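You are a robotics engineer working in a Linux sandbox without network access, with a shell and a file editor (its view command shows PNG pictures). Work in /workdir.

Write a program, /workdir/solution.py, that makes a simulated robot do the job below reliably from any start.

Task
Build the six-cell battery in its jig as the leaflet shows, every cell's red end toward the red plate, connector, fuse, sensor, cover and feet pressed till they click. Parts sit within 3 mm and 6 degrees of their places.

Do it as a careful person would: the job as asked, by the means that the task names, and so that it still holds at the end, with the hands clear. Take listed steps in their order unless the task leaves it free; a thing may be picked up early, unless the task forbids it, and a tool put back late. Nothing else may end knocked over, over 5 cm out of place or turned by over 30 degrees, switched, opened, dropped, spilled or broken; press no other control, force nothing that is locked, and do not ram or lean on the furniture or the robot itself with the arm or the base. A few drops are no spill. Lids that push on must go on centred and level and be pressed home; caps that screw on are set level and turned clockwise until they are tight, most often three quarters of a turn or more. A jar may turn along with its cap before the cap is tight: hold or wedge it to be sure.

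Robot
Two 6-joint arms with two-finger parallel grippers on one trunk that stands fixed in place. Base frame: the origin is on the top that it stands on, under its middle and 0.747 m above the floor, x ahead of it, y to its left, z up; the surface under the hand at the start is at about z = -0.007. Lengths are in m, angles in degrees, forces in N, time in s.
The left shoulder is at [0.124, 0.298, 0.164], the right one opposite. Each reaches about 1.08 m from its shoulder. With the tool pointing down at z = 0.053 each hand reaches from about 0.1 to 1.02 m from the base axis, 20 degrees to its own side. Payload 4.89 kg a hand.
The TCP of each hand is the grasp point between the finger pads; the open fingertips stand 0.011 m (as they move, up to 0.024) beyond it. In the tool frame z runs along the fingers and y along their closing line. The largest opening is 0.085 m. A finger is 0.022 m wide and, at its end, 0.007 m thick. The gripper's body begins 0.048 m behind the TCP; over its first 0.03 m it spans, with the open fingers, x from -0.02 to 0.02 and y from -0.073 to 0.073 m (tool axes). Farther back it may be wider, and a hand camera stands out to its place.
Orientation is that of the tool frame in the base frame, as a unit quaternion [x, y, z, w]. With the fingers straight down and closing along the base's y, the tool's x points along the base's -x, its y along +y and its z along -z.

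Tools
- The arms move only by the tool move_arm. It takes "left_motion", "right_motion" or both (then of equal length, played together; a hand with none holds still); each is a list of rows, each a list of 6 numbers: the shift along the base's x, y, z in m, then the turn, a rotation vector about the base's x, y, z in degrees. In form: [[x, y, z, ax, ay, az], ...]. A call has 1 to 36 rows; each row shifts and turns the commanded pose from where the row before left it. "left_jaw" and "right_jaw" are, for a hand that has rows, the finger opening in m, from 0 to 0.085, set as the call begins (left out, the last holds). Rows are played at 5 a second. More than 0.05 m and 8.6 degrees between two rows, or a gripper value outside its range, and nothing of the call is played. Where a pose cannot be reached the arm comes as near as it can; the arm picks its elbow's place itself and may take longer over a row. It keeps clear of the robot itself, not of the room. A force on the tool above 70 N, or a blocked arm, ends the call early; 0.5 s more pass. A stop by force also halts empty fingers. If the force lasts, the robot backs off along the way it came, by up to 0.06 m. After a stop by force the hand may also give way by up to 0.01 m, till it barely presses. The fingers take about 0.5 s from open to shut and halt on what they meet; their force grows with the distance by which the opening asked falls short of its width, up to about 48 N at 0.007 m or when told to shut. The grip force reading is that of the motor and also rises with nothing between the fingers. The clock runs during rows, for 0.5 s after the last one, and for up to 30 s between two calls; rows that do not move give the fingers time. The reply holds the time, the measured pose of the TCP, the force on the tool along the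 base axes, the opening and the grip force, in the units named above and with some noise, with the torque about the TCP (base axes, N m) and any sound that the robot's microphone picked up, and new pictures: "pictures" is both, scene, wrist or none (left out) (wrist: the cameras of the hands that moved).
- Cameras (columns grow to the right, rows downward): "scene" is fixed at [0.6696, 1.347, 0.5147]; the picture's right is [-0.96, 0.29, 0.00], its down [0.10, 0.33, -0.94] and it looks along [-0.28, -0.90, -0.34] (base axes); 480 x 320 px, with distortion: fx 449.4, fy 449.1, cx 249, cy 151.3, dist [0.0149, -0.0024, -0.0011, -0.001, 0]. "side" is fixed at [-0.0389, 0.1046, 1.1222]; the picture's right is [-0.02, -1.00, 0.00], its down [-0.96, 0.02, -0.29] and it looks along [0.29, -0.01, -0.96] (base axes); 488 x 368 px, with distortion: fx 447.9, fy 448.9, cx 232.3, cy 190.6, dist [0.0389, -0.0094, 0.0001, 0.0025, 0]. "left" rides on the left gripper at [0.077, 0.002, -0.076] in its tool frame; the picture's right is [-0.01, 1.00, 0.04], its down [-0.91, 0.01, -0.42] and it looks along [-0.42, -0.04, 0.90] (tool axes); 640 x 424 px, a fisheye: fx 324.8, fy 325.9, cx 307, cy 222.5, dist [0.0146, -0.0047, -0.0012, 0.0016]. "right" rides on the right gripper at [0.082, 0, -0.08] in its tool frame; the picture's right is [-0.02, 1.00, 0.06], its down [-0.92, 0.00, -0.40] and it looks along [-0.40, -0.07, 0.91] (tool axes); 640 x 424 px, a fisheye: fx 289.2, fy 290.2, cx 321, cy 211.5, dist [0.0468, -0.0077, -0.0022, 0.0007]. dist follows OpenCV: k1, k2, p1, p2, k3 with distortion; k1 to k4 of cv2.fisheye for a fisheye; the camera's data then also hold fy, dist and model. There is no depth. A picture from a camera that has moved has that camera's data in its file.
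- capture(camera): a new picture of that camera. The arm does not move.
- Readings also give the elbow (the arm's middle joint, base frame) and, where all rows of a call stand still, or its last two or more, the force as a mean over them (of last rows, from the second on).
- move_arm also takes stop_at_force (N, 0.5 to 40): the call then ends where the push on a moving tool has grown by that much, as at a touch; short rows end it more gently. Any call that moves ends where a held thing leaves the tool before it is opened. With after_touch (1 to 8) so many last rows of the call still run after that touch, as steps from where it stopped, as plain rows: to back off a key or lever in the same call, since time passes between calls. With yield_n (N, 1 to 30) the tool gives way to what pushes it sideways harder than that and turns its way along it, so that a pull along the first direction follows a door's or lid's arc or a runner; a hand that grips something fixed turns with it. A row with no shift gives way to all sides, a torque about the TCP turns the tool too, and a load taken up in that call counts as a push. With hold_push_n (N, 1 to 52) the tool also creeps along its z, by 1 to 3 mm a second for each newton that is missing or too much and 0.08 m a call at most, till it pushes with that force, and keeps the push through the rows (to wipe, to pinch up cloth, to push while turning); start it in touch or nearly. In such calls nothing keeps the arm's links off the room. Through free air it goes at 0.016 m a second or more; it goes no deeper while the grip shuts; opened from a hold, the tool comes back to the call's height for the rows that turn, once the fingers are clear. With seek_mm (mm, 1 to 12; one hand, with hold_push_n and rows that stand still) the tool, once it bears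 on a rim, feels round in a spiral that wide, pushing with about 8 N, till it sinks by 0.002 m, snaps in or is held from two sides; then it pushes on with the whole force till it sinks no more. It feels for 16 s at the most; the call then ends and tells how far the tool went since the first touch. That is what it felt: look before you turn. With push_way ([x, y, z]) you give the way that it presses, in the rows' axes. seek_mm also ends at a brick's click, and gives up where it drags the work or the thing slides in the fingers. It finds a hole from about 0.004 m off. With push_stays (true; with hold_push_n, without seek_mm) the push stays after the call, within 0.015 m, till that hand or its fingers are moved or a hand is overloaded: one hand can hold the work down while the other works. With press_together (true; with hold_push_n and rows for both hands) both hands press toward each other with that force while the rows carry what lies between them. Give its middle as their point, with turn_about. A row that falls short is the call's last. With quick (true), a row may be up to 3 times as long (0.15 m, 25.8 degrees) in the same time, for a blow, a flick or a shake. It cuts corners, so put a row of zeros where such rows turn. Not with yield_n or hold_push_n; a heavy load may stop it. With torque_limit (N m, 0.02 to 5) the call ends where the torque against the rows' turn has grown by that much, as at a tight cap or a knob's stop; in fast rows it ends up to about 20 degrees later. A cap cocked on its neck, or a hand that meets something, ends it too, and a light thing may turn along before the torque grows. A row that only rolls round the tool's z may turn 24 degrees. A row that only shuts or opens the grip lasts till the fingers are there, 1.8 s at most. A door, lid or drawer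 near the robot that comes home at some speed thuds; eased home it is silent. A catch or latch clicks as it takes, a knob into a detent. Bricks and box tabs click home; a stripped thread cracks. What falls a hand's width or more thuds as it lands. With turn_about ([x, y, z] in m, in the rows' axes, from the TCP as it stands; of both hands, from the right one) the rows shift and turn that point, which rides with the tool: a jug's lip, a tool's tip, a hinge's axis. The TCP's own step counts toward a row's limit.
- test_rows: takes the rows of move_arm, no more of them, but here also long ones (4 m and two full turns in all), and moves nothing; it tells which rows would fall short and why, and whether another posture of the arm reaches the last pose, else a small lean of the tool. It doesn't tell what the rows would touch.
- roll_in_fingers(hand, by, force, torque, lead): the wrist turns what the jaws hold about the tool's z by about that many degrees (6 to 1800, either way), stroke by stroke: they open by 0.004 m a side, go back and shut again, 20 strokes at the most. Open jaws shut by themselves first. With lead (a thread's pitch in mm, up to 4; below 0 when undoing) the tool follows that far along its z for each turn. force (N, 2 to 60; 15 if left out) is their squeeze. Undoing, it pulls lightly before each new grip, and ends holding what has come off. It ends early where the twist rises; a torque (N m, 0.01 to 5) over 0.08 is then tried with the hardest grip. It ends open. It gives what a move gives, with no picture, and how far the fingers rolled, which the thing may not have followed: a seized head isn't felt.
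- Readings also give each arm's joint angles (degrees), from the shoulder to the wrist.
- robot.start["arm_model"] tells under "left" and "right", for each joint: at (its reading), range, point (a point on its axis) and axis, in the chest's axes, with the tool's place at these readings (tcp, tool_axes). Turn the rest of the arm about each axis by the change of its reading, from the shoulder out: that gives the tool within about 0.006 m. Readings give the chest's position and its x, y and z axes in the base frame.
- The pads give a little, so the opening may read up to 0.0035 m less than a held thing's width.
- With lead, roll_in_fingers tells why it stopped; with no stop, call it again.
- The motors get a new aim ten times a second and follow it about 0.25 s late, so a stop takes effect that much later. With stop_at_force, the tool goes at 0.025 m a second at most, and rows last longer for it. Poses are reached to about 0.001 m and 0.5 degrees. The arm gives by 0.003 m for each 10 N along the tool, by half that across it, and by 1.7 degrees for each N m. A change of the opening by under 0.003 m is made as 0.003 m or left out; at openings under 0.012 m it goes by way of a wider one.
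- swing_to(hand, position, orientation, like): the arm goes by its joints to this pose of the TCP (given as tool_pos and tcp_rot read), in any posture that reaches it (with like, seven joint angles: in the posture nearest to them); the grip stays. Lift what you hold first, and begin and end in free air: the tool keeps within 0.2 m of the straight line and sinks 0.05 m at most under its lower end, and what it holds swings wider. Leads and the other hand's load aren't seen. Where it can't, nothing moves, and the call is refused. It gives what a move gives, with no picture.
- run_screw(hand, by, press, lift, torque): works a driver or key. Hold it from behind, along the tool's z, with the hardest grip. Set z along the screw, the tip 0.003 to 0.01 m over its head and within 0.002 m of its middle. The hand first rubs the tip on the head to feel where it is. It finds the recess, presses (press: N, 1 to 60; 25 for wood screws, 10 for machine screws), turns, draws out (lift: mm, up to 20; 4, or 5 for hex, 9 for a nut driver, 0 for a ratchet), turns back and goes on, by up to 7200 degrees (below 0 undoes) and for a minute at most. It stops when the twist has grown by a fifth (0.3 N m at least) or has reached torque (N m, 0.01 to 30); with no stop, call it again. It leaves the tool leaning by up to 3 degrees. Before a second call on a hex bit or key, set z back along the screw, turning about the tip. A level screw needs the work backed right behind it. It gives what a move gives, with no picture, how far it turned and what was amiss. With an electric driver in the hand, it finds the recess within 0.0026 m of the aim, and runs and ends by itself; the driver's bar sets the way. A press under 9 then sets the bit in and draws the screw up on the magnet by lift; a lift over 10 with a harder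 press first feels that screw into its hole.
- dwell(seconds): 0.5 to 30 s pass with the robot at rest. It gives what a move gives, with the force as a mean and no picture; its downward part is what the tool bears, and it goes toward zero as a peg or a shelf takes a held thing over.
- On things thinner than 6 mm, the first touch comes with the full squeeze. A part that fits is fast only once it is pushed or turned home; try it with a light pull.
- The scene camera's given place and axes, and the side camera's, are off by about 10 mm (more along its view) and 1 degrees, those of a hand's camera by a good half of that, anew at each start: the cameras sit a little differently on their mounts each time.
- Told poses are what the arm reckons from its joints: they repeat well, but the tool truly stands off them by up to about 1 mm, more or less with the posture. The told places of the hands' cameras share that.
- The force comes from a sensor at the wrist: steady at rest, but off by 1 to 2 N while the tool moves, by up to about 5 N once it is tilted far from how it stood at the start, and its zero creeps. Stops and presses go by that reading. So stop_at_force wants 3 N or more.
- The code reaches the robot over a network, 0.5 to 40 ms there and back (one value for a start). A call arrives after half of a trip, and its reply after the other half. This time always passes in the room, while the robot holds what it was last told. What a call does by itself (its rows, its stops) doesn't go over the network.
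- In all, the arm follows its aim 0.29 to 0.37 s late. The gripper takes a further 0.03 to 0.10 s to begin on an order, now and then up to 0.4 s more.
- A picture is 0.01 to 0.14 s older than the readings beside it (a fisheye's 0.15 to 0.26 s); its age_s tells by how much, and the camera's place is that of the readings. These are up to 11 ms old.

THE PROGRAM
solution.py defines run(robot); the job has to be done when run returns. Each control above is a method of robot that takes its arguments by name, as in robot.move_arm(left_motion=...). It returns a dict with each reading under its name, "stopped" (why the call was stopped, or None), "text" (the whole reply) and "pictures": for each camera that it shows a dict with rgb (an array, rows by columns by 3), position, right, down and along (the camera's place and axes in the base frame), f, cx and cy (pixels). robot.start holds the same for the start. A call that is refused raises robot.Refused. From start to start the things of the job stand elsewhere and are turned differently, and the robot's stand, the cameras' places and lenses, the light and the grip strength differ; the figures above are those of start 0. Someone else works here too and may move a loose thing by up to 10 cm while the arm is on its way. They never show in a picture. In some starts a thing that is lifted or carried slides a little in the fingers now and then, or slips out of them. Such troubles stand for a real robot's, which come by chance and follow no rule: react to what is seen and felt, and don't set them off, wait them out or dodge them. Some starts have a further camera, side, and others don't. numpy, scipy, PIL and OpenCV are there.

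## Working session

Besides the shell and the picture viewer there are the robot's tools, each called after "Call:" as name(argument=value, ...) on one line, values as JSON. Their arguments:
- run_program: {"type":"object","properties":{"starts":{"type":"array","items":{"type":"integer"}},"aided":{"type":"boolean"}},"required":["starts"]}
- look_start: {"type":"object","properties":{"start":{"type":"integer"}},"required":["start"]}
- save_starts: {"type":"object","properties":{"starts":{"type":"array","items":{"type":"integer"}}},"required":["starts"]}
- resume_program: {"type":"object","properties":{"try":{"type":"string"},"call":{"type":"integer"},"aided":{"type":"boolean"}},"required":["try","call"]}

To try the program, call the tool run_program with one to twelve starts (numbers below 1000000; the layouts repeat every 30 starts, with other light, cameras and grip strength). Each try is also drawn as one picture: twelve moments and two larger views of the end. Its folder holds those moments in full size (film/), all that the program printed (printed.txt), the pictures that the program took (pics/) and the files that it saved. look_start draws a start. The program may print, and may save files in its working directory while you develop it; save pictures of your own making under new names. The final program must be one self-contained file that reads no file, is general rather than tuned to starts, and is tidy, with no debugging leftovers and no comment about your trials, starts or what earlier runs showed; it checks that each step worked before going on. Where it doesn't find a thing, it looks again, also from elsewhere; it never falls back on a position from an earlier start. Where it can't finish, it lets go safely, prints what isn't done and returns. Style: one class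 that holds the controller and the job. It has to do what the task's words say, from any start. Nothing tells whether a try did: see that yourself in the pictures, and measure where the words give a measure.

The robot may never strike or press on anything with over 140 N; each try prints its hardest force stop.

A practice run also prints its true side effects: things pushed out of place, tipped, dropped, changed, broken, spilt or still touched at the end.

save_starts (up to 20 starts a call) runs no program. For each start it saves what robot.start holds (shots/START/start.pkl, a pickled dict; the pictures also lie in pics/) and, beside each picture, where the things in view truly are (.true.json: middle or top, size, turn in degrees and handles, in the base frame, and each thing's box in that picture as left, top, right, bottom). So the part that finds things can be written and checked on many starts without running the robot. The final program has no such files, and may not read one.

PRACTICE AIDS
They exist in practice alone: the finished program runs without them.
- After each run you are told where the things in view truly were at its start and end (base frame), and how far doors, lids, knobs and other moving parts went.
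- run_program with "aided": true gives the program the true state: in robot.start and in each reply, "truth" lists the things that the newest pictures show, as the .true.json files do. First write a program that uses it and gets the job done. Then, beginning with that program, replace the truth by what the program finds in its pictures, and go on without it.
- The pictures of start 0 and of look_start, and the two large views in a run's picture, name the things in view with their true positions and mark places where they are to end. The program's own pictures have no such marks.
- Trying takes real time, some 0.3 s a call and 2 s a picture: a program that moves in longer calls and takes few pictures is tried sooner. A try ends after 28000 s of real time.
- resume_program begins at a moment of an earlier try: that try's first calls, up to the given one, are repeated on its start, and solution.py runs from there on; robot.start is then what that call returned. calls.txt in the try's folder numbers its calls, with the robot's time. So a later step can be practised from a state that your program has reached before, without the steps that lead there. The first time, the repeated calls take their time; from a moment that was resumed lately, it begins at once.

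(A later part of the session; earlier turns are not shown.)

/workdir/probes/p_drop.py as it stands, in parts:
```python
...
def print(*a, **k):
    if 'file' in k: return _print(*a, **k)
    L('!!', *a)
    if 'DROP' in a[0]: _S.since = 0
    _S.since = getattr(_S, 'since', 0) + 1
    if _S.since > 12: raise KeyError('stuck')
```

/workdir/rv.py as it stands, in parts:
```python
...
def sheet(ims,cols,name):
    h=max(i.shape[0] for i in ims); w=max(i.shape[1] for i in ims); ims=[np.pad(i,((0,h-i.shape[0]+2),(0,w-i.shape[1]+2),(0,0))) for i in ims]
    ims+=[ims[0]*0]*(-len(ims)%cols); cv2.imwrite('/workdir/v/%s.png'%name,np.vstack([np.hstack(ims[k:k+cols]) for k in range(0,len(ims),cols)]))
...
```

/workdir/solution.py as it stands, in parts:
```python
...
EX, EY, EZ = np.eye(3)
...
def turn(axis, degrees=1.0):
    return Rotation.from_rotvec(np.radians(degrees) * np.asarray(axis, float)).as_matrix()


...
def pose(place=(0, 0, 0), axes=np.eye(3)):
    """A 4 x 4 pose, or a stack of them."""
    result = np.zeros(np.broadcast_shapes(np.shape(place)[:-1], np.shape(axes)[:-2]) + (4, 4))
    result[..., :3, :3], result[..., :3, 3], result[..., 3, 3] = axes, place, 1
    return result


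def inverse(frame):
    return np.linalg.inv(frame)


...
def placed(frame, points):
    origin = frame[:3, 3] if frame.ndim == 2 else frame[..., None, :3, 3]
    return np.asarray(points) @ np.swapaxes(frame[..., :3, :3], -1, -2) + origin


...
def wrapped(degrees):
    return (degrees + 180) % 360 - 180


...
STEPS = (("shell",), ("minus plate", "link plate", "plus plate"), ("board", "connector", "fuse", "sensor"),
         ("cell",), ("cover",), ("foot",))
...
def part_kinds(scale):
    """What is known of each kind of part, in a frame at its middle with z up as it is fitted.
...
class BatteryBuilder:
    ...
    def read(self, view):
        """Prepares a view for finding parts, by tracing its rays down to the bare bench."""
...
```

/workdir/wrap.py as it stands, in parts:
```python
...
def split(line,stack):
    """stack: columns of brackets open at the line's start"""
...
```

View /workdir/v/fin.png

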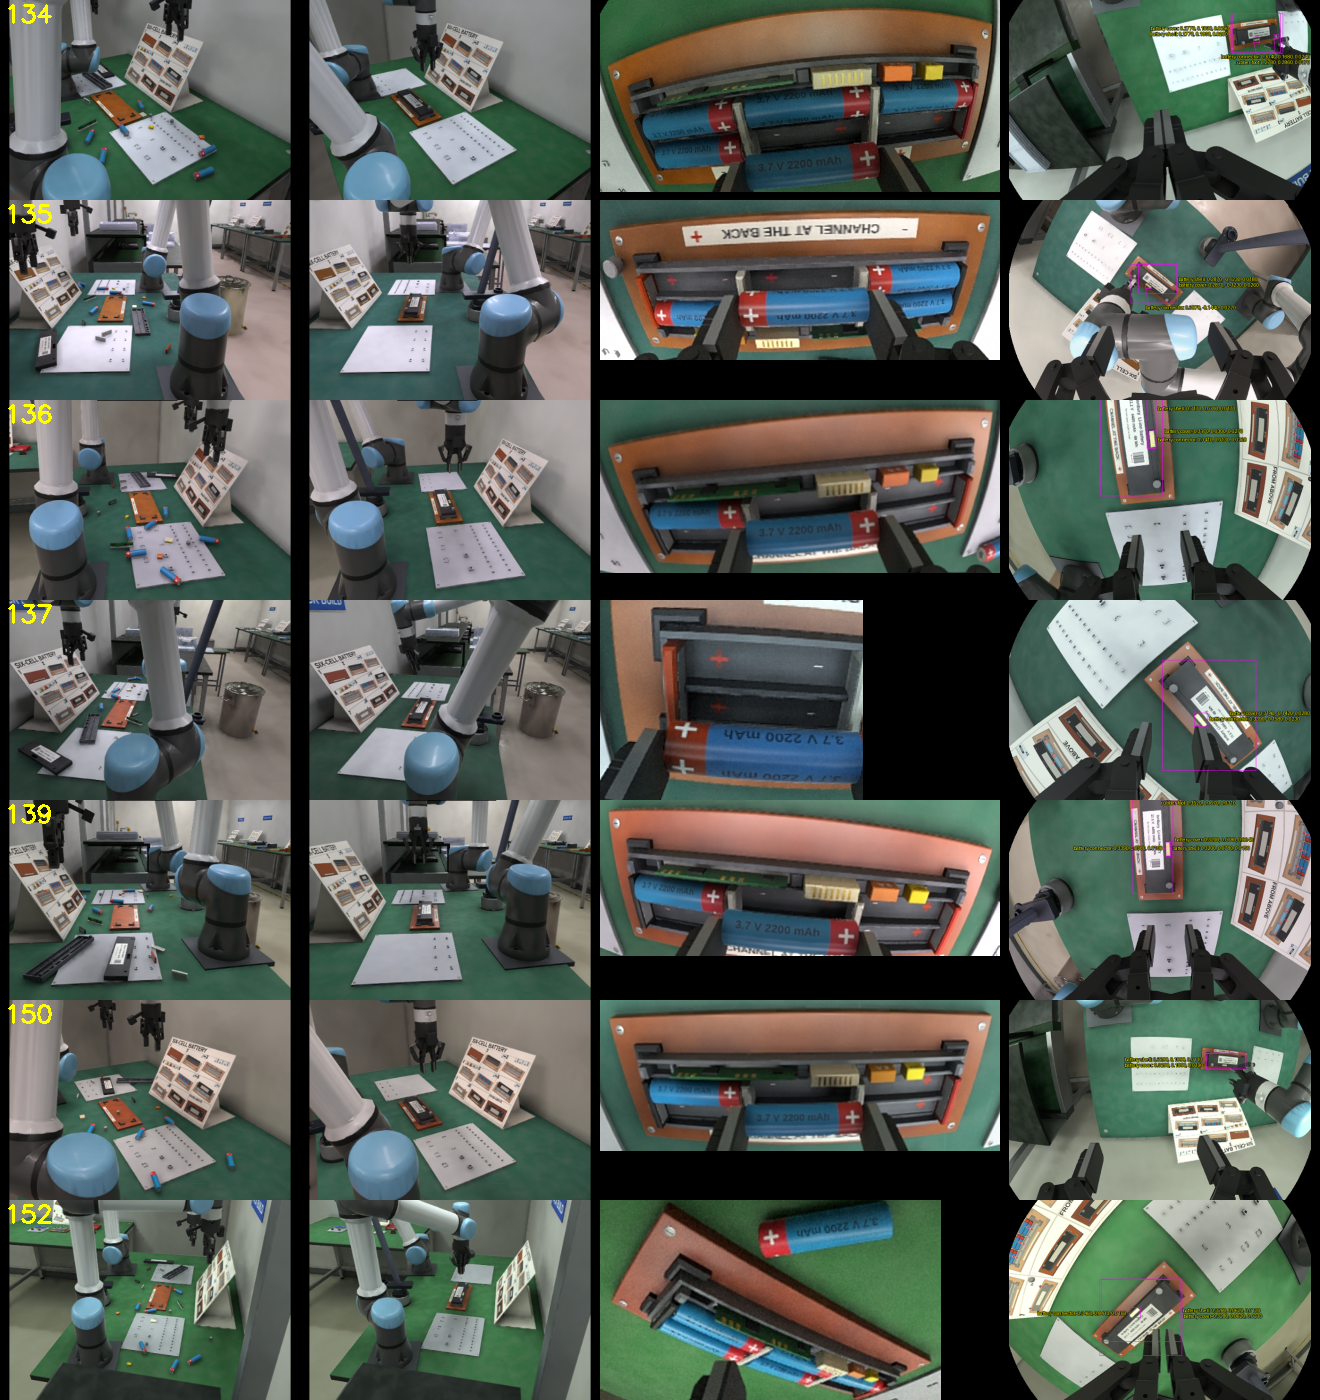

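```bash
cd /workdir && cmp solution.py old/final_041.py && echo same
```

```text
same
```

Call:
run_program(starts=[153,154,155,156,157,158,159])

```text
start 153: the program ran to its end; ended at 1401 s after 1107 calls; force stops 0; side effects: none; picture: runs/042_start153/film.png
truly, at the start (base frame, m): battery shell middle [0.401, 0.31, 0.011], turned 72.0 degrees; minus plate middle [0.439, 0.03, 0.004], turned -114.0 degrees; link plate middle [0.293, 0.316, 0.01], turned 75.0 degrees; link plate middle [0.306, 0.161, 0.01], turned 89.0 degrees; plus plate middle [0.219, 0.374, 0.004], turned -66.0 degrees; battery cell middle [0.171, 0.05, 0.004], turned -131.0 degrees; battery cell middle [0.234, -0.163, 0.004], turned -176.0 degrees; battery cell middle [0.373, -0.071, 0.004], turned -60.0 degrees; battery cell middle [0.48, -0.4, 0.004], turned 169.0 degrees; battery cell middle [0.353, -0.546, 0.004], turned -15.0 degrees; battery cell middle [0.086, -0.175, 0.004], turned 97.0 degrees; protection board middle [0.295, -0.386, 0.01], turned -29.0 degrees; battery connector middle [0.349, -0.189, 0.0], turned 65.0 degrees; heat sensor middle [0.361, -0.302, 0.004], turned -103.0 degrees; battery cover middle [0.483, 0.186, 0.006], turned -112.0 degrees; rubber foot middle [0.271, -0.447, 0.009], turned 53.0 degrees
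truly, at the end (base frame, m): battery shell middle [0.267, -0.019, 0.014], turned -104.0 degrees; minus plate middle [0.285, 0.079, 0.016], turned -103.0 degrees; link plate middle [0.269, 0.015, 0.016], turned -103.0 degrees; link plate middle [0.254, -0.05, 0.016], turned 77.0 degrees; plus plate middle [0.239, -0.114, 0.016], turned -104.0 degrees; battery cell middle [0.237, -0.08, 0.016], turned -104.0 degrees; battery cell middle [0.271, -0.02, 0.017], turned -104.0 degrees; battery cell middle [0.252, -0.016, 0.016], turned -104.0 degrees; battery cell middle [0.268, 0.049, 0.016], turned -104.0 degrees; battery cell middle [0.256, -0.084, 0.017], turned -104.0 degrees; battery cell middle [0.287, 0.044, 0.017], turned -104.0 degrees; protection board middle [0.296, 0.016, 0.016], turned -104.0 degrees; battery connector middle [0.282, -0.04, 0.018], turned 76.0 degrees; battery cover middle [0.267, -0.019, 0.022], turned -104.0 degrees; rubber foot middle [0.266, -0.108, 0.029], turned -165.0 degrees; rubber foot middle [0.306, 0.061, 0.029], turned 98.0 degrees
The battery is built.

start 154: the program ran to its end; ended at 1381 s after 1126 calls; force stops 0; side effects: none; picture: runs/042_start154/film.png
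truly, at the start (base frame, m): battery shell middle [0.483, 0.231, 0.014], turned 71.0 degrees; minus plate middle [0.44, -0.064, 0.007], turned -168.0 degrees; link plate middle [0.125, 0.143, 0.007], turned -149.0 degrees; link plate middle [0.282, 0.023, 0.013], turned -53.0 degrees; plus plate middle [0.124, 0.184, 0.007], turned -88.0 degrees; battery cell middle [0.257, -0.155, 0.008], turned 107.0 degrees; battery cell middle [0.151, -0.368, 0.008], turned 117.0 degrees; battery cell middle [0.442, -0.139, 0.008], turned -170.0 degrees; battery cell middle [0.442, -0.23, 0.008], turned -106.0 degrees; battery cell middle [0.404, -0.425, 0.014], turned 92.0 degrees; battery cell middle [0.271, -0.426, 0.014], turned -141.0 degrees; protection board middle [0.408, -0.592, 0.008], turned 107.0 degrees; battery connector middle [0.18, -0.076, 0.002], turned -2.0 degrees; thermal fuse middle [0.385, -0.538, 0.008], turned 146.0 degrees; heat sensor middle [0.384, -0.578, 0.008], turned 1.0 degrees; battery cover middle [0.371, 0.173, 0.01], turned 76.0 degrees
truly, at the end (base frame, m): battery shell middle [0.342, -0.154, 0.019], turned -88.0 degrees; minus plate middle [0.333, -0.041, 0.021], turned -88.0 degrees; link plate middle [0.335, -0.117, 0.021], turned -88.0 degrees; link plate middle [0.338, -0.193, 0.021], turned -88.0 degrees; plus plate middle [0.34, -0.268, 0.021], turned -88.0 degrees; battery cell middle [0.348, -0.154, 0.021], turned -89.0 degrees; battery cell middle [0.327, -0.231, 0.021], turned -88.0 degrees; battery cell middle [0.322, -0.079, 0.021], turned -88.0 degrees; battery cell middle [0.351, -0.23, 0.021], turned -88.0 degrees; battery cell middle [0.347, -0.079, 0.021], turned -88.0 degrees; protection board middle [0.364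, -0.107, 0.021], turned 92.0 degrees; battery connector middle [0.366, -0.173, 0.023], turned -88.0 degrees; thermal fuse middle [0.367, -0.205, 0.021], turned 92.0 degrees; heat sensor middle [0.368, -0.228, 0.021], turned -89.0 degrees; battery cover middle [0.342, -0.154, 0.028], turned -88.0 degrees; rubber foot middle [0.369, -0.253, 0.036], turned -10.0 degrees
board: the fingers didn't close on the board
cell: the left arm can't go that way
cell: the fingers didn't close on the cell
cell: the cell wasn't where it had been seen
The battery is built.

start 155: the program ran to its end; ended at 1524 s after 1202 calls; force stops 1, the hardest at 77 N; side effects: none; picture: runs/042_start155/film.png
truly, at the start (base frame, m): battery shell middle [0.397, 0.311, 0.011], turned 79.0 degrees; minus plate middle [0.643, 0.278, 0.004], turned -163.0 degrees; link plate middle [0.221, 0.338, 0.004], turned -71.0 degrees; link plate middle [0.45, 0.109, 0.004], turned -67.0 degrees; plus plate middle [0.35, 0.435, 0.01], turned -27.0 degrees; battery cell middle [0.151, -0.038, 0.005], turned 166.0 degrees; battery cell middle [0.109, -0.101, 0.005], turned -74.0 degrees; battery cell middle [0.192, 0.067, 0.005], turned -64.0 degrees; battery cell middle [0.517, -0.295, 0.005], turned -77.0 degrees; battery cell middle [0.367, -0.48, 0.005], turned 15.0 degrees; battery cell middle [0.215, -0.285, 0.011], turned 111.0 degrees; protection board middle [0.355, -0.352, 0.011], turned -15.0 degrees; battery connector middle [0.404, -0.162, 0.006], turned -27.0 degrees; thermal fuse middle [0.28, -0.226, 0.006], turned -61.0 degrees; heat sensor middle [0.515, -0.39, 0.0], turned -137.0 degrees; battery cover middle [0.558, 0.378, 0.006], turned 85.0 degrees
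truly, at the end (base frame, m): battery shell middle [0.343, 0.059, 0.015], turned -99.0 degrees; minus plate middle [0.354, 0.165, 0.017], turned 81.0 degrees; link plate middle [0.343, 0.095, 0.017], turned 81.0 degrees; link plate middle [0.332, 0.024, 0.017], turned 81.0 degrees; plus plate middle [0.322, -0.045, 0.017], turned 81.0 degrees; battery cell middle [0.338, 0.132, 0.018], turned -99.0 degrees; battery cell middle [0.337, -0.012, 0.018], turned -99.0 degrees; battery cell middle [0.316, -0.009, 0.018], turned -99.0 degrees; battery cell middle [0.327, 0.061, 0.018], turned -99.0 degrees; battery cell middle [0.349, 0.058, 0.018], turned -99.0 degrees; battery cell middle [0.359, 0.129, 0.018], turned -99.0 degrees; protection board middle [0.371, 0.099, 0.018], turned -99.0 degrees; battery connector middle [0.362, 0.038, 0.019], turned -99.0 degrees; thermal fuse middle [0.357, 0.008, 0.018], turned 81.0 degrees; heat sensor middle [0.354, -0.014, 0.018], turned -99.0 degrees; battery cover middle [0.343, 0.059, 0.024], turned -99.0 degrees
fuse: the fuse has moved
foot: the left arm can't go that way
The battery is built.

start 156: the program ran to its end; ended at 1307 s after 1095 calls; force stops 0; side effects: none; picture: runs/042_start156/film.png
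truly, at the start (base frame, m): battery shell middle [0.4, 0.346, 0.014], turned -88.0 degrees; minus plate middle [0.45, 0.111, 0.007], turned 147.0 degrees; link plate middle [0.266, 0.426, 0.007], turned -160.0 degrees; link plate middle [0.179, 0.101, 0.007], turned -84.0 degrees; plus plate middle [0.304, 0.314, 0.013], turned 98.0 degrees; battery cell middle [0.275, -0.088, 0.011], turned -160.0 degrees; battery cell middle [0.171, -0.126, 0.011], turned -35.0 degrees; battery cell middle [0.436, -0.006, 0.008], turned 116.0 degrees; battery cell middle [0.417, -0.484, 0.008], turned 43.0 degrees; battery cell middle [0.337, -0.348, 0.014], turned 80.0 degrees; battery cell middle [0.441, -0.146, 0.014], turned -16.0 degrees; protection board middle [0.449, -0.246, 0.002], turned 73.0 degrees; battery connector middle [0.248, -0.224, 0.009], turned -49.0 degrees; thermal fuse middle [0.256, -0.293, 0.009], turned -111.0 degrees; heat sensor middle [0.156, 0.04, 0.003], turned -18.0 degrees; battery cover middle [0.576, 0.427, 0.011], turned 13.0 degrees
truly, at the end (base frame, m): battery shell middle [0.328, 0.067, 0.018], turned -101.0 degrees; minus plate middle [0.344, 0.172, 0.02], turned -101.0 degrees; link plate middle [0.33, 0.103, 0.02], turned 79.0 degrees; link plate middle [0.316, 0.034, 0.02], turned -101.0 degrees; plus plate middle [0.303, -0.036, 0.02], turned 79.0 degrees; battery cell middle [0.348, 0.135, 0.021], turned -101.0 degrees; battery cell middle [0.334, 0.066, 0.021], turned -101.0 degrees; battery cell middle [0.32, -0.003, 0.021], turned -101.0 degrees; battery cell middle [0.299, 0.001, 0.021], turned -101.0 degrees; battery cell middle [0.312, 0.07, 0.021], turned -101.0 degrees; battery cell middle [0.326, 0.139, 0.021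], turned -101.0 degrees; protection board middle [0.358, 0.106, 0.021], turned -101.0 degrees; battery connector middle [0.346, 0.046, 0.022], turned -101.0 degrees; thermal fuse middle [0.34, 0.016, 0.021], turned -101.0 degrees; heat sensor middle [0.336, -0.005, 0.021], turned 79.0 degrees; battery cover middle [0.328, 0.067, 0.027], turned -101.0 degrees
The battery is built.

start 157: the program ran to its end; ended at 1425 s after 1161 calls; force stops 0; side effects: none; picture: runs/042_start157/film.png
truly, at the start (base frame, m): battery shell middle [0.526, 0.196, 0.007], turned 39.0 degrees; minus plate middle [0.383, 0.164, 0.006], turned -26.0 degrees; link plate middle [0.115, 0.116, 0.0], turned 75.0 degrees; link plate middle [0.438, -0.072, 0.0], turned 140.0 degrees; plus plate middle [0.455, 0.318, 0.003], turned -170.0 degrees; battery cell middle [0.197, -0.112, 0.0], turned -72.0 degrees; battery cell middle [0.407, -0.216, 0.0], turned 25.0 degrees; battery cell middle [0.159, -0.194, 0.0], turned -123.0 degrees; battery cell middle [0.458, -0.328, 0.007], turned -98.0 degrees; battery cell middle [0.281, -0.641, 0.0], turned -166.0 degrees; battery cell middle [0.206, -0.422, 0.007], turned 111.0 degrees; protection board middle [0.257, -0.55, 0.007], turned 62.0 degrees; battery connector middle [0.4, -0.32, 0.001], turned -146.0 degrees; thermal fuse middle [0.399, -0.459, 0.001], turned -112.0 degrees; heat sensor middle [0.4, -0.531, 0.001], turned -179.0 degrees; battery cover middle [0.266, 0.324, 0.001], turned -3.0 degrees
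truly, at the end (base frame, m): battery shell middle [0.322, -0.141, 0.011], turned -96.0 degrees; minus plate middle [0.328, -0.028, 0.014], turned -96.0 degrees; link plate middle [0.312, -0.178, 0.014], turned -96.0 degrees; link plate middle [0.32, -0.103, 0.014], turned -96.0 degrees; plus plate middle [0.304, -0.254, 0.014], turned -96.0 degrees; battery cell middle [0.313, -0.064, 0.014], turned -96.0 degrees; battery cell middle [0.305, -0.14, 0.014], turned -96.0 degrees; battery cell middle [0.327, -0.142, 0.014], turned -96.0 degrees; battery cell middle [0.296, -0.215, 0.014], turned -96.0 degrees; battery cell middle [0.319, -0.218, 0.014], turned -96.0 degrees; protection board middle [0.349, -0.097, 0.014], turned 84.0 degrees; battery connector middle [0.343, -0.163, 0.016], turned -96.0 degrees; thermal fuse middle [0.339, -0.195, 0.014], turned 83.0 degrees; battery cover middle [0.322, -0.141, 0.021], turned -96.0 degrees; rubber foot middle [0.355, -0.045, 0.029], turned 126.0 degrees; rubber foot middle [0.334, -0.242, 0.029], turned -32.0 degrees
minus plate: the left arm stopped short: stopped in row 6 (left hand): the held thing left the tool; the commanded pose is now the measured one
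connector: the connector has moved
The battery is built.

start 158: the program ran to its end; ended at 1430 s after 1157 calls; force stops 0; side effects: none; picture: runs/042_start158/film.png
truly, at the start (base frame, m): battery shell middle [0.606, 0.369, 0.005], turned -54.0 degrees; minus plate middle [0.464, 0.088, 0.0], turned 150.0 degrees; link plate middle [0.314, 0.447, 0.006], turned -63.0 degrees; link plate middle [0.258, 0.361, 0.0], turned -69.0 degrees; plus plate middle [0.213, 0.467, 0.0], turned 118.0 degrees; battery cell middle [0.23, -0.192, 0.006], turned 131.0 degrees; battery cell middle [0.425, -0.394, 0.006], turned 120.0 degrees; battery cell middle [0.435, -0.001, 0.0], turned -172.0 degrees; battery cell middle [0.446, -0.492, 0.0], turned -129.0 degrees; battery cell middle [0.501, -0.242, 0.0], turned -121.0 degrees; battery cell middle [0.211, -0.319, 0.006], turned -60.0 degrees; protection board middle [0.302, -0.143, 0.006], turned 23.0 degrees; battery connector middle [0.133, 0.089, -0.005], turned -61.0 degrees; thermal fuse middle [0.373, -0.334, 0.001], turned -167.0 degrees; heat sensor middle [0.413, -0.054, -0.005], turned -36.0 degrees; battery cover middle [0.429, 0.344, 0.003], turned 84.0 degrees
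truly, at the end (base frame, m): battery shell middle [0.338, 0.055, 0.011], turned -100.0 degrees; minus plate middle [0.352, 0.166, 0.013], turned -100.0 degrees; link plate middle [0.327, 0.02, 0.013], turned -100.0 degrees; link plate middle [0.339, 0.093, 0.013], turned -100.0 degrees; plus plate middle [0.314, -0.054, 0.013], turned -100.0 degrees; battery cell middle [0.331, -0.019, 0.014], turned -100.0 degrees; battery cell middle [0.309, -0.015, 0.014], turned -100.0 degrees; battery cell middle [0.344, 0.055, 0.014], turned -100.0 degrees; battery cell middle [0.334, 0.131, 0.014], turned -100.0 degrees; battery cell middle [0.321, 0.058, 0.014], turned -100.0 degrees; battery cell middle [0.356, 0.127, 0.014], turned -100.0 degrees; protection board middle [0.369, 0.097, 0.014], turned -100.0 degrees; battery connector middle [0.358, 0.033, 0.015], turned -100.0 degrees; thermal fuse middle [0.352, 0.002, 0.014], turned 80.0 degrees; heat sensor middle [0.348, -0.021, 0.013], turned 80.0 degrees; battery cover middle [0.338, 0.055, 0.02], turned -100.0 degrees
link plate: the left arm stopped short: stopped in row 5 (left hand): the held thing left the tool; the commanded pose is now the measured one
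plus plate: there is no free way for the right arm
cell: the right arm stopped short: stopped in row 20 (right hand): the held thing left the tool; the commanded pose is now the measured one
The battery is built.

start 159: the program ran to its end; ended at 1635 s after 1226 calls; force stops 0; side effects: none; picture: runs/042_start159/film.png
truly, at the start (base frame, m): battery shell middle [0.322, 0.399, 0.01], turned -99.0 degrees; minus plate middle [0.193, 0.122, 0.003], turned 168.0 degrees; link plate middle [0.19, 0.476, 0.003], turned -46.0 degrees; link plate middle [0.402, 0.261, 0.009], turned 70.0 degrees; plus plate middle [0.257, 0.541, 0.009], turned 121.0 degrees; battery cell middle [0.351, -0.049, 0.004], turned -134.0 degrees; battery cell middle [0.408, -0.361, 0.007], turned 25.0 degrees; battery cell middle [0.413, 0.115, 0.004], turned -143.0 degrees; battery cell middle [0.031, -0.109, 0.004], turned 53.0 degrees; battery cell middle [0.199, -0.428, 0.004], turned -150.0 degrees; battery cell middle [0.056, -0.211, 0.004], turned 63.0 degrees; protection board middle [0.343, -0.148, 0.01], turned 91.0 degrees; battery connector middle [0.105, 0.101, -0.001], turned 56.0 degrees; thermal fuse middle [0.173, 0.057, -0.001], turned -19.0 degrees; heat sensor middle [0.422, -0.041, -0.001], turned -160.0 degrees; battery cover middle [0.563, 0.357, 0.004], turned 17.0 degrees
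truly, at the end (base frame, m): battery shell middle [0.278, 0.093, 0.015], turned -98.0 degrees; minus plate middle [0.287, 0.201, 0.017], turned -98.0 degrees; link plate middle [0.277, 0.129, 0.017], turned -97.0 degrees; battery cell middle [0.262, 0.095, 0.017], turned -97.0 degrees; battery cell middle [0.251, 0.023, 0.017], turned -98.0 degrees; battery cell middle [0.283, 0.092, 0.017], turned -98.0 degrees; battery cell middle [0.273, 0.02, 0.017], turned -98.0 degrees; battery cell middle [0.27, 0.166, 0.017], turned -98.0 degrees; protection board middle [0.305, 0.134, 0.017], turned -98.0 degrees; battery connector middle [0.297, 0.071, 0.019], turned -98.0 degrees; thermal fuse middle [0.293, 0.041, 0.017], turned -98.0 degrees; battery cover middle [0.278, 0.093, 0.023], turned -98.0 degrees; rubber foot middle [0.312, 0.184, 0.031], turned 142.0 degrees; rubber foot middle [0.287, -0.004, 0.031], turned -115.0 degrees; leaflet middle [0.567, 0.042, 0.132], turned -99.0 degrees
board: the left arm stopped short: stopped in row 2 (left hand): the held thing left the tool; the commanded pose is now the measured one
board: the right arm stopped short: stopped in row 3 (right hand): the held thing left the tool; the commanded pose is now the measured one
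fuse: the left arm stopped short: stopped in row 4 (left hand): the held thing left the tool; the commanded pose is now the measured one
The battery is built.
```

```bash
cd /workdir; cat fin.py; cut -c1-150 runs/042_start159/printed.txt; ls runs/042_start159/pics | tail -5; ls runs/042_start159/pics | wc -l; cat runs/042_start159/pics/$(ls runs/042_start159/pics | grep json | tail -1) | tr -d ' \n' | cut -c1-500
```

```text
"""fin.py RUN : per start: first and last scene frame, last picture with the open battery, end view"""
import sys,glob,cv2,json,numpy as np,os
rows=[]
for d in sorted(glob.glob('runs/%s_*'%sys.argv[1]),key=lambda d:int(d.split('start')[1])):
    if len(sys.argv)>2 and d.split('start')[1] not in sys.argv[2:]: continue
    if not os.path.exists(d+'/film.png'): continue
    F=sorted(glob.glob(d+'/film/*.png')); a,b=(cv2.resize(cv2.imread(f),(300,200),interpolation=cv2.INTER_AREA) for f in (F[0],F[-1]))
    P=sorted(glob.glob(d+'/pics/*_left.png')+glob.glob(d+'/pics/*_right.png'),key=lambda f:int(os.path.basename(f).split('_')[0]))[-60:]
    def blob(f,lo,hi,s):
        im=cv2.imread(f); h=cv2.cvtColor(im,cv2.COLOR_BGR2HSV); m=((h[...,0]>lo)&(h[...,0]<hi)&(h[...,1]>s)&(h[...,2]>50)).astype(np.uint8); return im,m
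    def score(f,cells):
        im,o=blob(f,6,20,110); n,lab,st,c=cv2.connectedComponentsWithStats(cv2.dilate(o,np.ones((15,15))))
        if n<2: return 0,im[:20,:30]
        x,y,w,h,ar=st[1+st[1:,4].argmax()]; bl=blob(f,97,112,110)[1][y:y+h,x:x+w].sum()/max(o[y:y+h,x:x+w].sum(),1)
        whole=x>40 and y>2 and x+w<600 and y+h<420
        crop=im[max(y-5,0):y+h+5,max(x-5,0):x+w+5]
        return (min(bl,.5) if cells else (bl<.01)*(1+P.index(f))**3)*ar**.5*(1 if whole else .3),crop
    def fit(c):
        if c.shape[0]>c.shape[1]: c=np.rot90(c)
        k=min(400/c.shape[1],200/c.shape[0]); c=cv2.resize(c,None,fx=k,fy=k,interpolation=cv2.INTER_CUBIC); o=np.zeros((200,400,3),np.uint8); o[:c.shape[0],:c.shape[1]]=c[:200,:400]; return o
    c=fit(max((score(f,1) for f in P),key=lambda x:x[0])[1])
    e=cv2.resize(cv2.imread(d+'/film.png')[600:,640:],(320,200),interpolation=cv2.INTER_AREA)
    r=np.hstack([a,b,c,e]); cv2.putText(r,d.split('start')[1],(4,22),0,.8,(0,255,255),2); rows.append(r)
cv2.imwrite('v/fin.png',np.vstack(rows))
board: the left arm stopped short: stopped in row 2 (left hand): the held thing left the tool; the commanded pose is now the measured one
board: the right arm stopped short: stopped in row 3 (right hand): the held thing left the tool; the commanded pose is now the measured one
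fuse: the left arm stopped short: stopped in row 4 (left hand): the held thing left the tool; the commanded pose is now the measured one
The battery is built.
962_right.png
976_right.json
976_right.png
997_right.json
997_right.png
328
{"position":[0.141,-0.2348,0.1347],"right":[-0.6571,-0.6918,0.2995],"down":[-0.46,0.6828,0.5677],"along":[-0.5972,0.2353,-0.7667],"f":291.1,"cx":329.1,"cy":219.5,"fy":292.1,"dist":[0.0231,-0.0022,-0.0043,0.0018],"model":"fisheye","age_s":0.235}
```

```bash
cd /workdir && cat > ends.txt <<'E'
134 s277,183,20,-78 m247,294,22,102 l279,144,22,-78 l263,219,22,-78 p295,68,22,102 c259,179,22,-78 c299,108,22,-78 c267,258,22,-78 c283,183,22,-78 c243,254,22,-78 c275,104,22,-78 b290,234,22,-78 n304,168,24,-78 h315,113,22,-78 v277,183,29,-78 o278,286,37,-161
135 s287,-123,18,-96 m293,-16,20,-96 l278,-158,20,-96 l285,-88,20,-96 p271,-229,20,83 c292,-124,20,-96 c300,-54,20,-96 c285,-196,20,-96 c263,-192,20,-96 c271,-122,20,-96 c278,-50,20,-96 b314,-82,20,84 n307,-144,22,84 f304,-174,20,-96 h301,-196,20,-96 v287,-123,26,-96
136 s317,30,17,-86 m303,142,19,94 l308,67,19,94 l314,-8,19,-86 p319,-83,19,94 c323,31,20,-86 c294,104,20,-86 c299,29,20,-86 c317,106,20,-86 c305,-47,20,-86 c328,-45,20,-86 b336,78,20,94 n341,13,22,94 f343,-19,20,94 h345,-42,20,-86 v317,30,27,-86
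137 s314,-142,19,-83 m295,-29,21,-83 l304,-105,21,96 l313,-180,21,97 p322,-255,21,97 c287,-69,21,-83 c328,-216,21,-83 c311,-66,21,-83 c305,-219,21,-83 c320,-141,21,-83 c297,-144,21,-83 b332,-92,21,96 n339,-158,23,-83 f343,-190,21,97 h346,-213,21,-83 v314,-142,28,-83
139 s320,78,15,-97 m328,183,17,83 l310,44,17,84 p302,-26,17,-97 c317,7,18,-97 c333,147,18,-97 c295,10,18,-97 c325,77,18,-97 c304,79,18,-97 c312,149,18,-97 b346,119,18,83 n339,58,19,-97 f335,28,18,83 h333,7,18,-97 v320,78,24,-97 o352,167,31,49
150 s329,109,11,-92 m329,210,13,88 l323,76,13,-92 l326,143,13,-93 p320,9,13,88 c337,176,14,-92 c317,177,14,-92 c311,43,13,-92 c334,109,14,-92 c314,110,13,-92 c332,42,14,-92 b352,150,13,-92 n349,92,15,87 f348,63,14,88 h347,43,13,-92 v329,109,19,-92
152 s328,62,12,-100 m341,164,14,-100 l329,96,14,80 l318,29,14,80 p306,-39,14,-100 c313,64,15,-100 c322,-7,15,-100 c301,-4,15,-100 c325,132,15,-100 c345,128,15,-100 c334,61,15,-100 b356,100,15,-100 n346,41,16,-100 f341,12,15,-100 h337,-8,14,-100 v328,62,21,-100
153 s267,-19,14,-104 m285,79,16,-103 l269,15,16,-103 l254,-50,16,77 p239,-114,16,-104 c237,-80,16,-104 c271,-20,17,-104 c252,-16,16,-104 c268,49,16,-104 c256,-84,17,-104 c287,44,17,-104 b296,16,16,-104 n282,-40,18,76 v267,-19,22,-104 o266,-108,29,-165 o306,61,29,98
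154 s342,-154,19,-88 m333,-41,21,-88 l335,-117,21,-88 l338,-193,21,-88 p340,-268,21,-88 c348,-154,21,-89 c327,-231,21,-88 c322,-79,21,-88 c351,-230,21,-88 c347,-79,21,-88 b364,-107,21,92 n366,-173,23,-88 f367,-205,21,92 h368,-228,21,-89 v342,-154,28,-88 o369,-253,36,-10
155 s343,59,15,-99 m354,165,17,81 l343,95,17,81 l332,24,17,81 p322,-45,17,81 c338,132,18,-99 c337,-12,18,-99 c316,-9,18,-99 c327,61,18,-99 c349,58,18,-99 c359,129,18,-99 b371,99,18,-99 n362,38,19,-99 f357,8,18,81 h354,-14,18,-99 v343,59,24,-99
156 s328,67,18,-101 m344,172,20,-101 l330,103,20,79 l316,34,20,-101 p303,-36,20,79 c348,135,21,-101 c334,66,21,-101 c320,-3,21,-101 c299,1,21,-101 c312,70,21,-101 c326,139,21,-101 b358,106,21,-101 n346,46,22,-101 f340,16,21,-101 h336,-5,21,79 v328,67,27,-101
157 s322,-141,11,-96 m328,-28,14,-96 l312,-178,14,-96 l320,-103,14,-96 p304,-254,14,-96 c313,-64,14,-96 c305,-140,14,-96 c327,-142,14,-96 c296,-215,14,-96 c319,-218,14,-96 b349,-97,14,84 n343,-163,16,-96 f339,-195,14,83 v322,-141,21,-96 o355,-45,29,126 o334,-242,29,-32
158 s338,55,11,-100 m352,166,13,-100 l327,20,13,-100 l339,93,13,-100 p314,-54,13,-100 c331,-19,14,-100 c309,-15,14,-100 c344,55,14,-100 c334,131,14,-100 c321,58,14,-100 c356,127,14,-100 b369,97,14,-100 n358,33,15,-100 f352,2,14,80 h348,-21,13,80 v338,55,20,-100
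159 s278,93,15,-98 m287,201,17,-98 l277,129,17,-97 c262,95,17,-97 c251,23,17,-98 c283,92,17,-98 c273,20,17,-98 c270,166,17,-98 b305,134,17,-98 n297,71,19,-98 f293,41,17,-98 v278,93,23,-98 o312,184,31,142 o287,-4,31,-115
E
cat > t_ends.py <<'E'
from rv import *
K=part_kinds(1.0); N=dict(zip('smlpbnfhcvo',[n for s in STEPS for n in s])); ims=[]
for l in open('ends.txt'):
    r,*w=l.split(); T=[(N[x[0]],np.array(eval(x[1:]),float)) for x in w]; F=pose(T[0][1][:3],turn(EZ,T[0][1][3]))
    def errs(s): return [min(np.linalg.norm(placed(inverse(F),t[:3])-1000*s*q[:3,3]) for q in K[n].seats) for n,t in T[1:]]
    s=min(np.arange(.9,1.1,.002),key=lambda s:sum(np.square(errs(s)))); e=errs(s)
    yaw=max(min(abs(wrapped(t[3]-T[0][1][3]+k)) for k in ((0,) if n in('cell','cover') else (0,180))) for n,t in T[1:] if n!='foot')
    print(r,'scale %.3f'%s,len(T),'listed, worst %.1f mm'%max(e),T[1+int(np.argmax(e))][0],'yaw',yaw)
    d=glob.glob('runs/04[12]_start'+r)[0]; P=sorted(glob.glob(d+'/pics/*_left.png')+glob.glob(d+'/pics/*_right.png'),key=lambda f:int(os.path.basename(f).split('_')[0]))
    im=cv2.imread(d+'/film.png')[600:,640:]; m=np.argwhere((im[...,0]>200)&(im[...,2]>200)&(im[...,1]<90))
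    (y0,x0),(y1,x1)=(np.maximum(m.min(0)-15,0),m.max(0)+15) if len(m) else ((0,0),im.shape[:2]); c=im[y0:y1,x0:x1]; k=240/max(c.shape[:2])
    c=cv2.resize(c,None,fx=k,fy=k,interpolation=cv2.INTER_CUBIC); cv2.putText(c,r,(2,16),0,.6,(0,0,255),2); ims.append(c)
sheet(ims,5,'a')
E
python t_ends.py; cmp solution.py old/final_041.py && echo final-unchanged; grep -c "no click" runs/04[12]*/printed.txt | grep -v :0
```

```text
134 scale 1.080 16 listed, worst 1.6 mm cell yaw 0.0
135 scale 1.004 16 listed, worst 1.7 mm cell yaw 1.0
136 scale 1.058 16 listed, worst 1.7 mm cover yaw 0.0
137 scale 1.064 16 listed, worst 1.4 mm board yaw 1.0
139 scale 0.988 16 listed, worst 1.7 mm foot yaw 1.0
150 scale 0.942 16 listed, worst 1.8 mm minus plate yaw 1.0
152 scale 0.964 16 listed, worst 1.6 mm fuse yaw 0.0
153 scale 0.930 16 listed, worst 2.2 mm foot yaw 1.0
154 scale 1.066 16 listed, worst 2.4 mm cell yaw 1.0
155 scale 1.000 16 listed, worst 1.5 mm sensor yaw 0.0
156 scale 0.990 16 listed, worst 1.6 mm cell yaw 0.0
157 scale 1.066 16 listed, worst 2.5 mm foot yaw 1.0
158 scale 1.044 16 listed, worst 1.6 mm board yaw 0.0
159 scale 1.018 14 listed, worst 2.1 mm cell yaw 1.0
final-unchanged
```

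View /workdir/v/a.png

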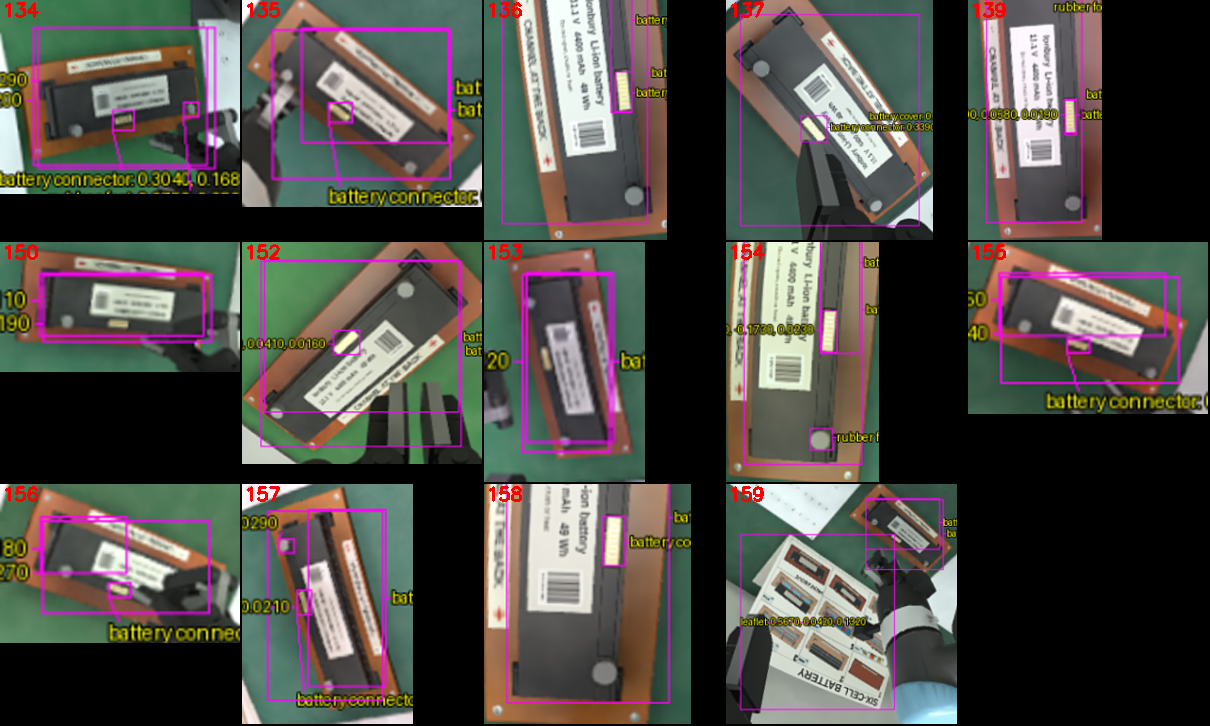

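```bash
cd /workdir && cmp solution.py old/final_041.py && echo "solution.py == tested final" && wc -l solution.py && python -c "import ast;t=ast.parse(open('solution.py').read());print([n.name for n in t.body if isinstance(n,ast.ClassDef)])" && grep -nE "open\(|imwrite|pickle|truth|\.save\(" solution.py; ls
```

```text
solution.py == tested final
2217 solution.py
['BatteryBuilder']
__pycache__
all_src.py
cal.pkl
cal0.npy
cal2.pkl
cal3.pkl
cases
cs.py
dev.py
e1.py
ed.py
ends.txt
ev.py
fin.py
fl.py
good_runs.txt
jig0.npy
layouts.pkl
leaf
leaf.py
lf.sh
lg.sh
mk.sh
mkcases.py
mkinlay.py
mkload.py
mkplates.py
mkratio.py
mkref.py
mont.py
old
par.sh
pics
probes
rep.sh
runs
rv.py
sc.py
shell0.npy
shots
show.py
sl.py
solution.py
src
start0
sv.py
t1.py
t2.py
t3.py
t_bay.py
t_bench.py
t_cand.py
t_clear.py
t_clear2.py
t_dg.py
t_ends.py
t_ex.py
t_far.py
t_find.py
t_flip.py
t_fp.py
t_hook.py
t_inlay.py
t_kind.py
t_lb.py
t_lc.py
t_leaf.py
t_let.py
t_let2.py
t_let3.py
t_lf.py
t_lo.py
t_load.py
t_lv.py
t_m119.py
t_marg.py
t_mem.py
t_moves.py
t_plan.py
t_plates.py
t_proud.py
t_ratio.py
t_ref.py
t_rel.py
t_route.py
t_sj.py
t_slip.py
t_snap.py
t_sp.py
t_stack.py
t_start.py
t_stock.py
t_stress.py
t_sup.py
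t_tmp.py
t_touch.py
t_tr.py
tail.py
truth.py
v
vw.py
wrap.py
```

View /workdir/v/a.png

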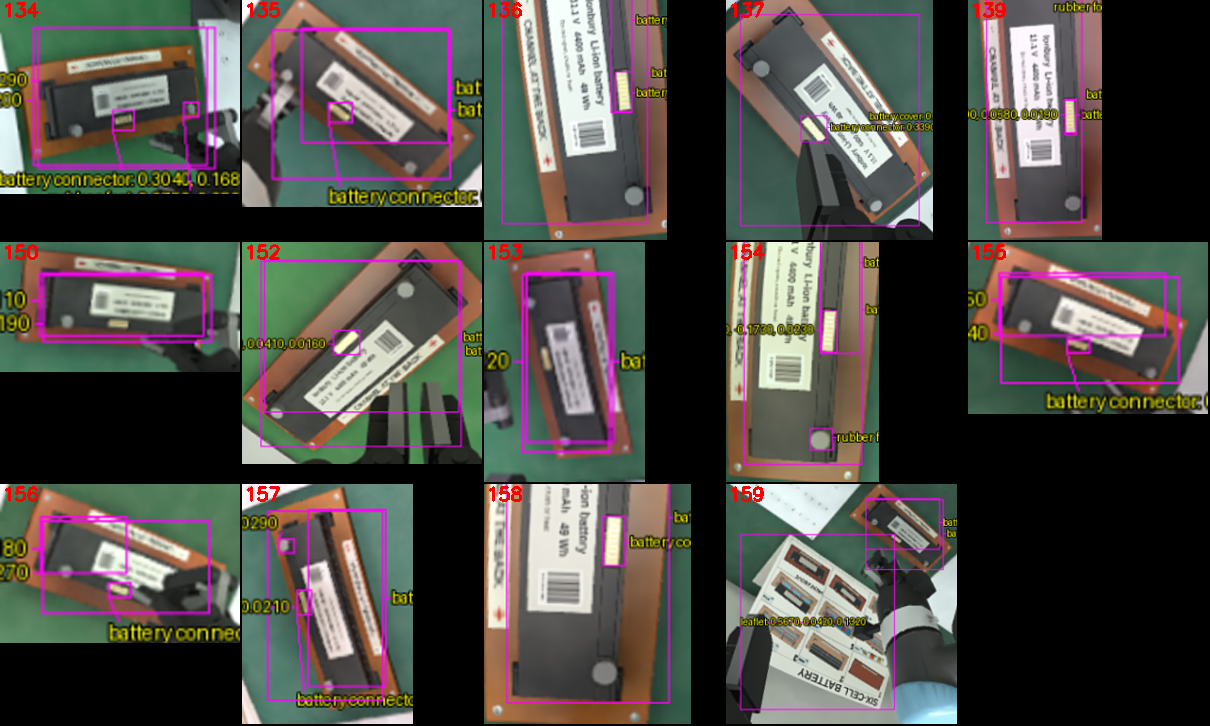

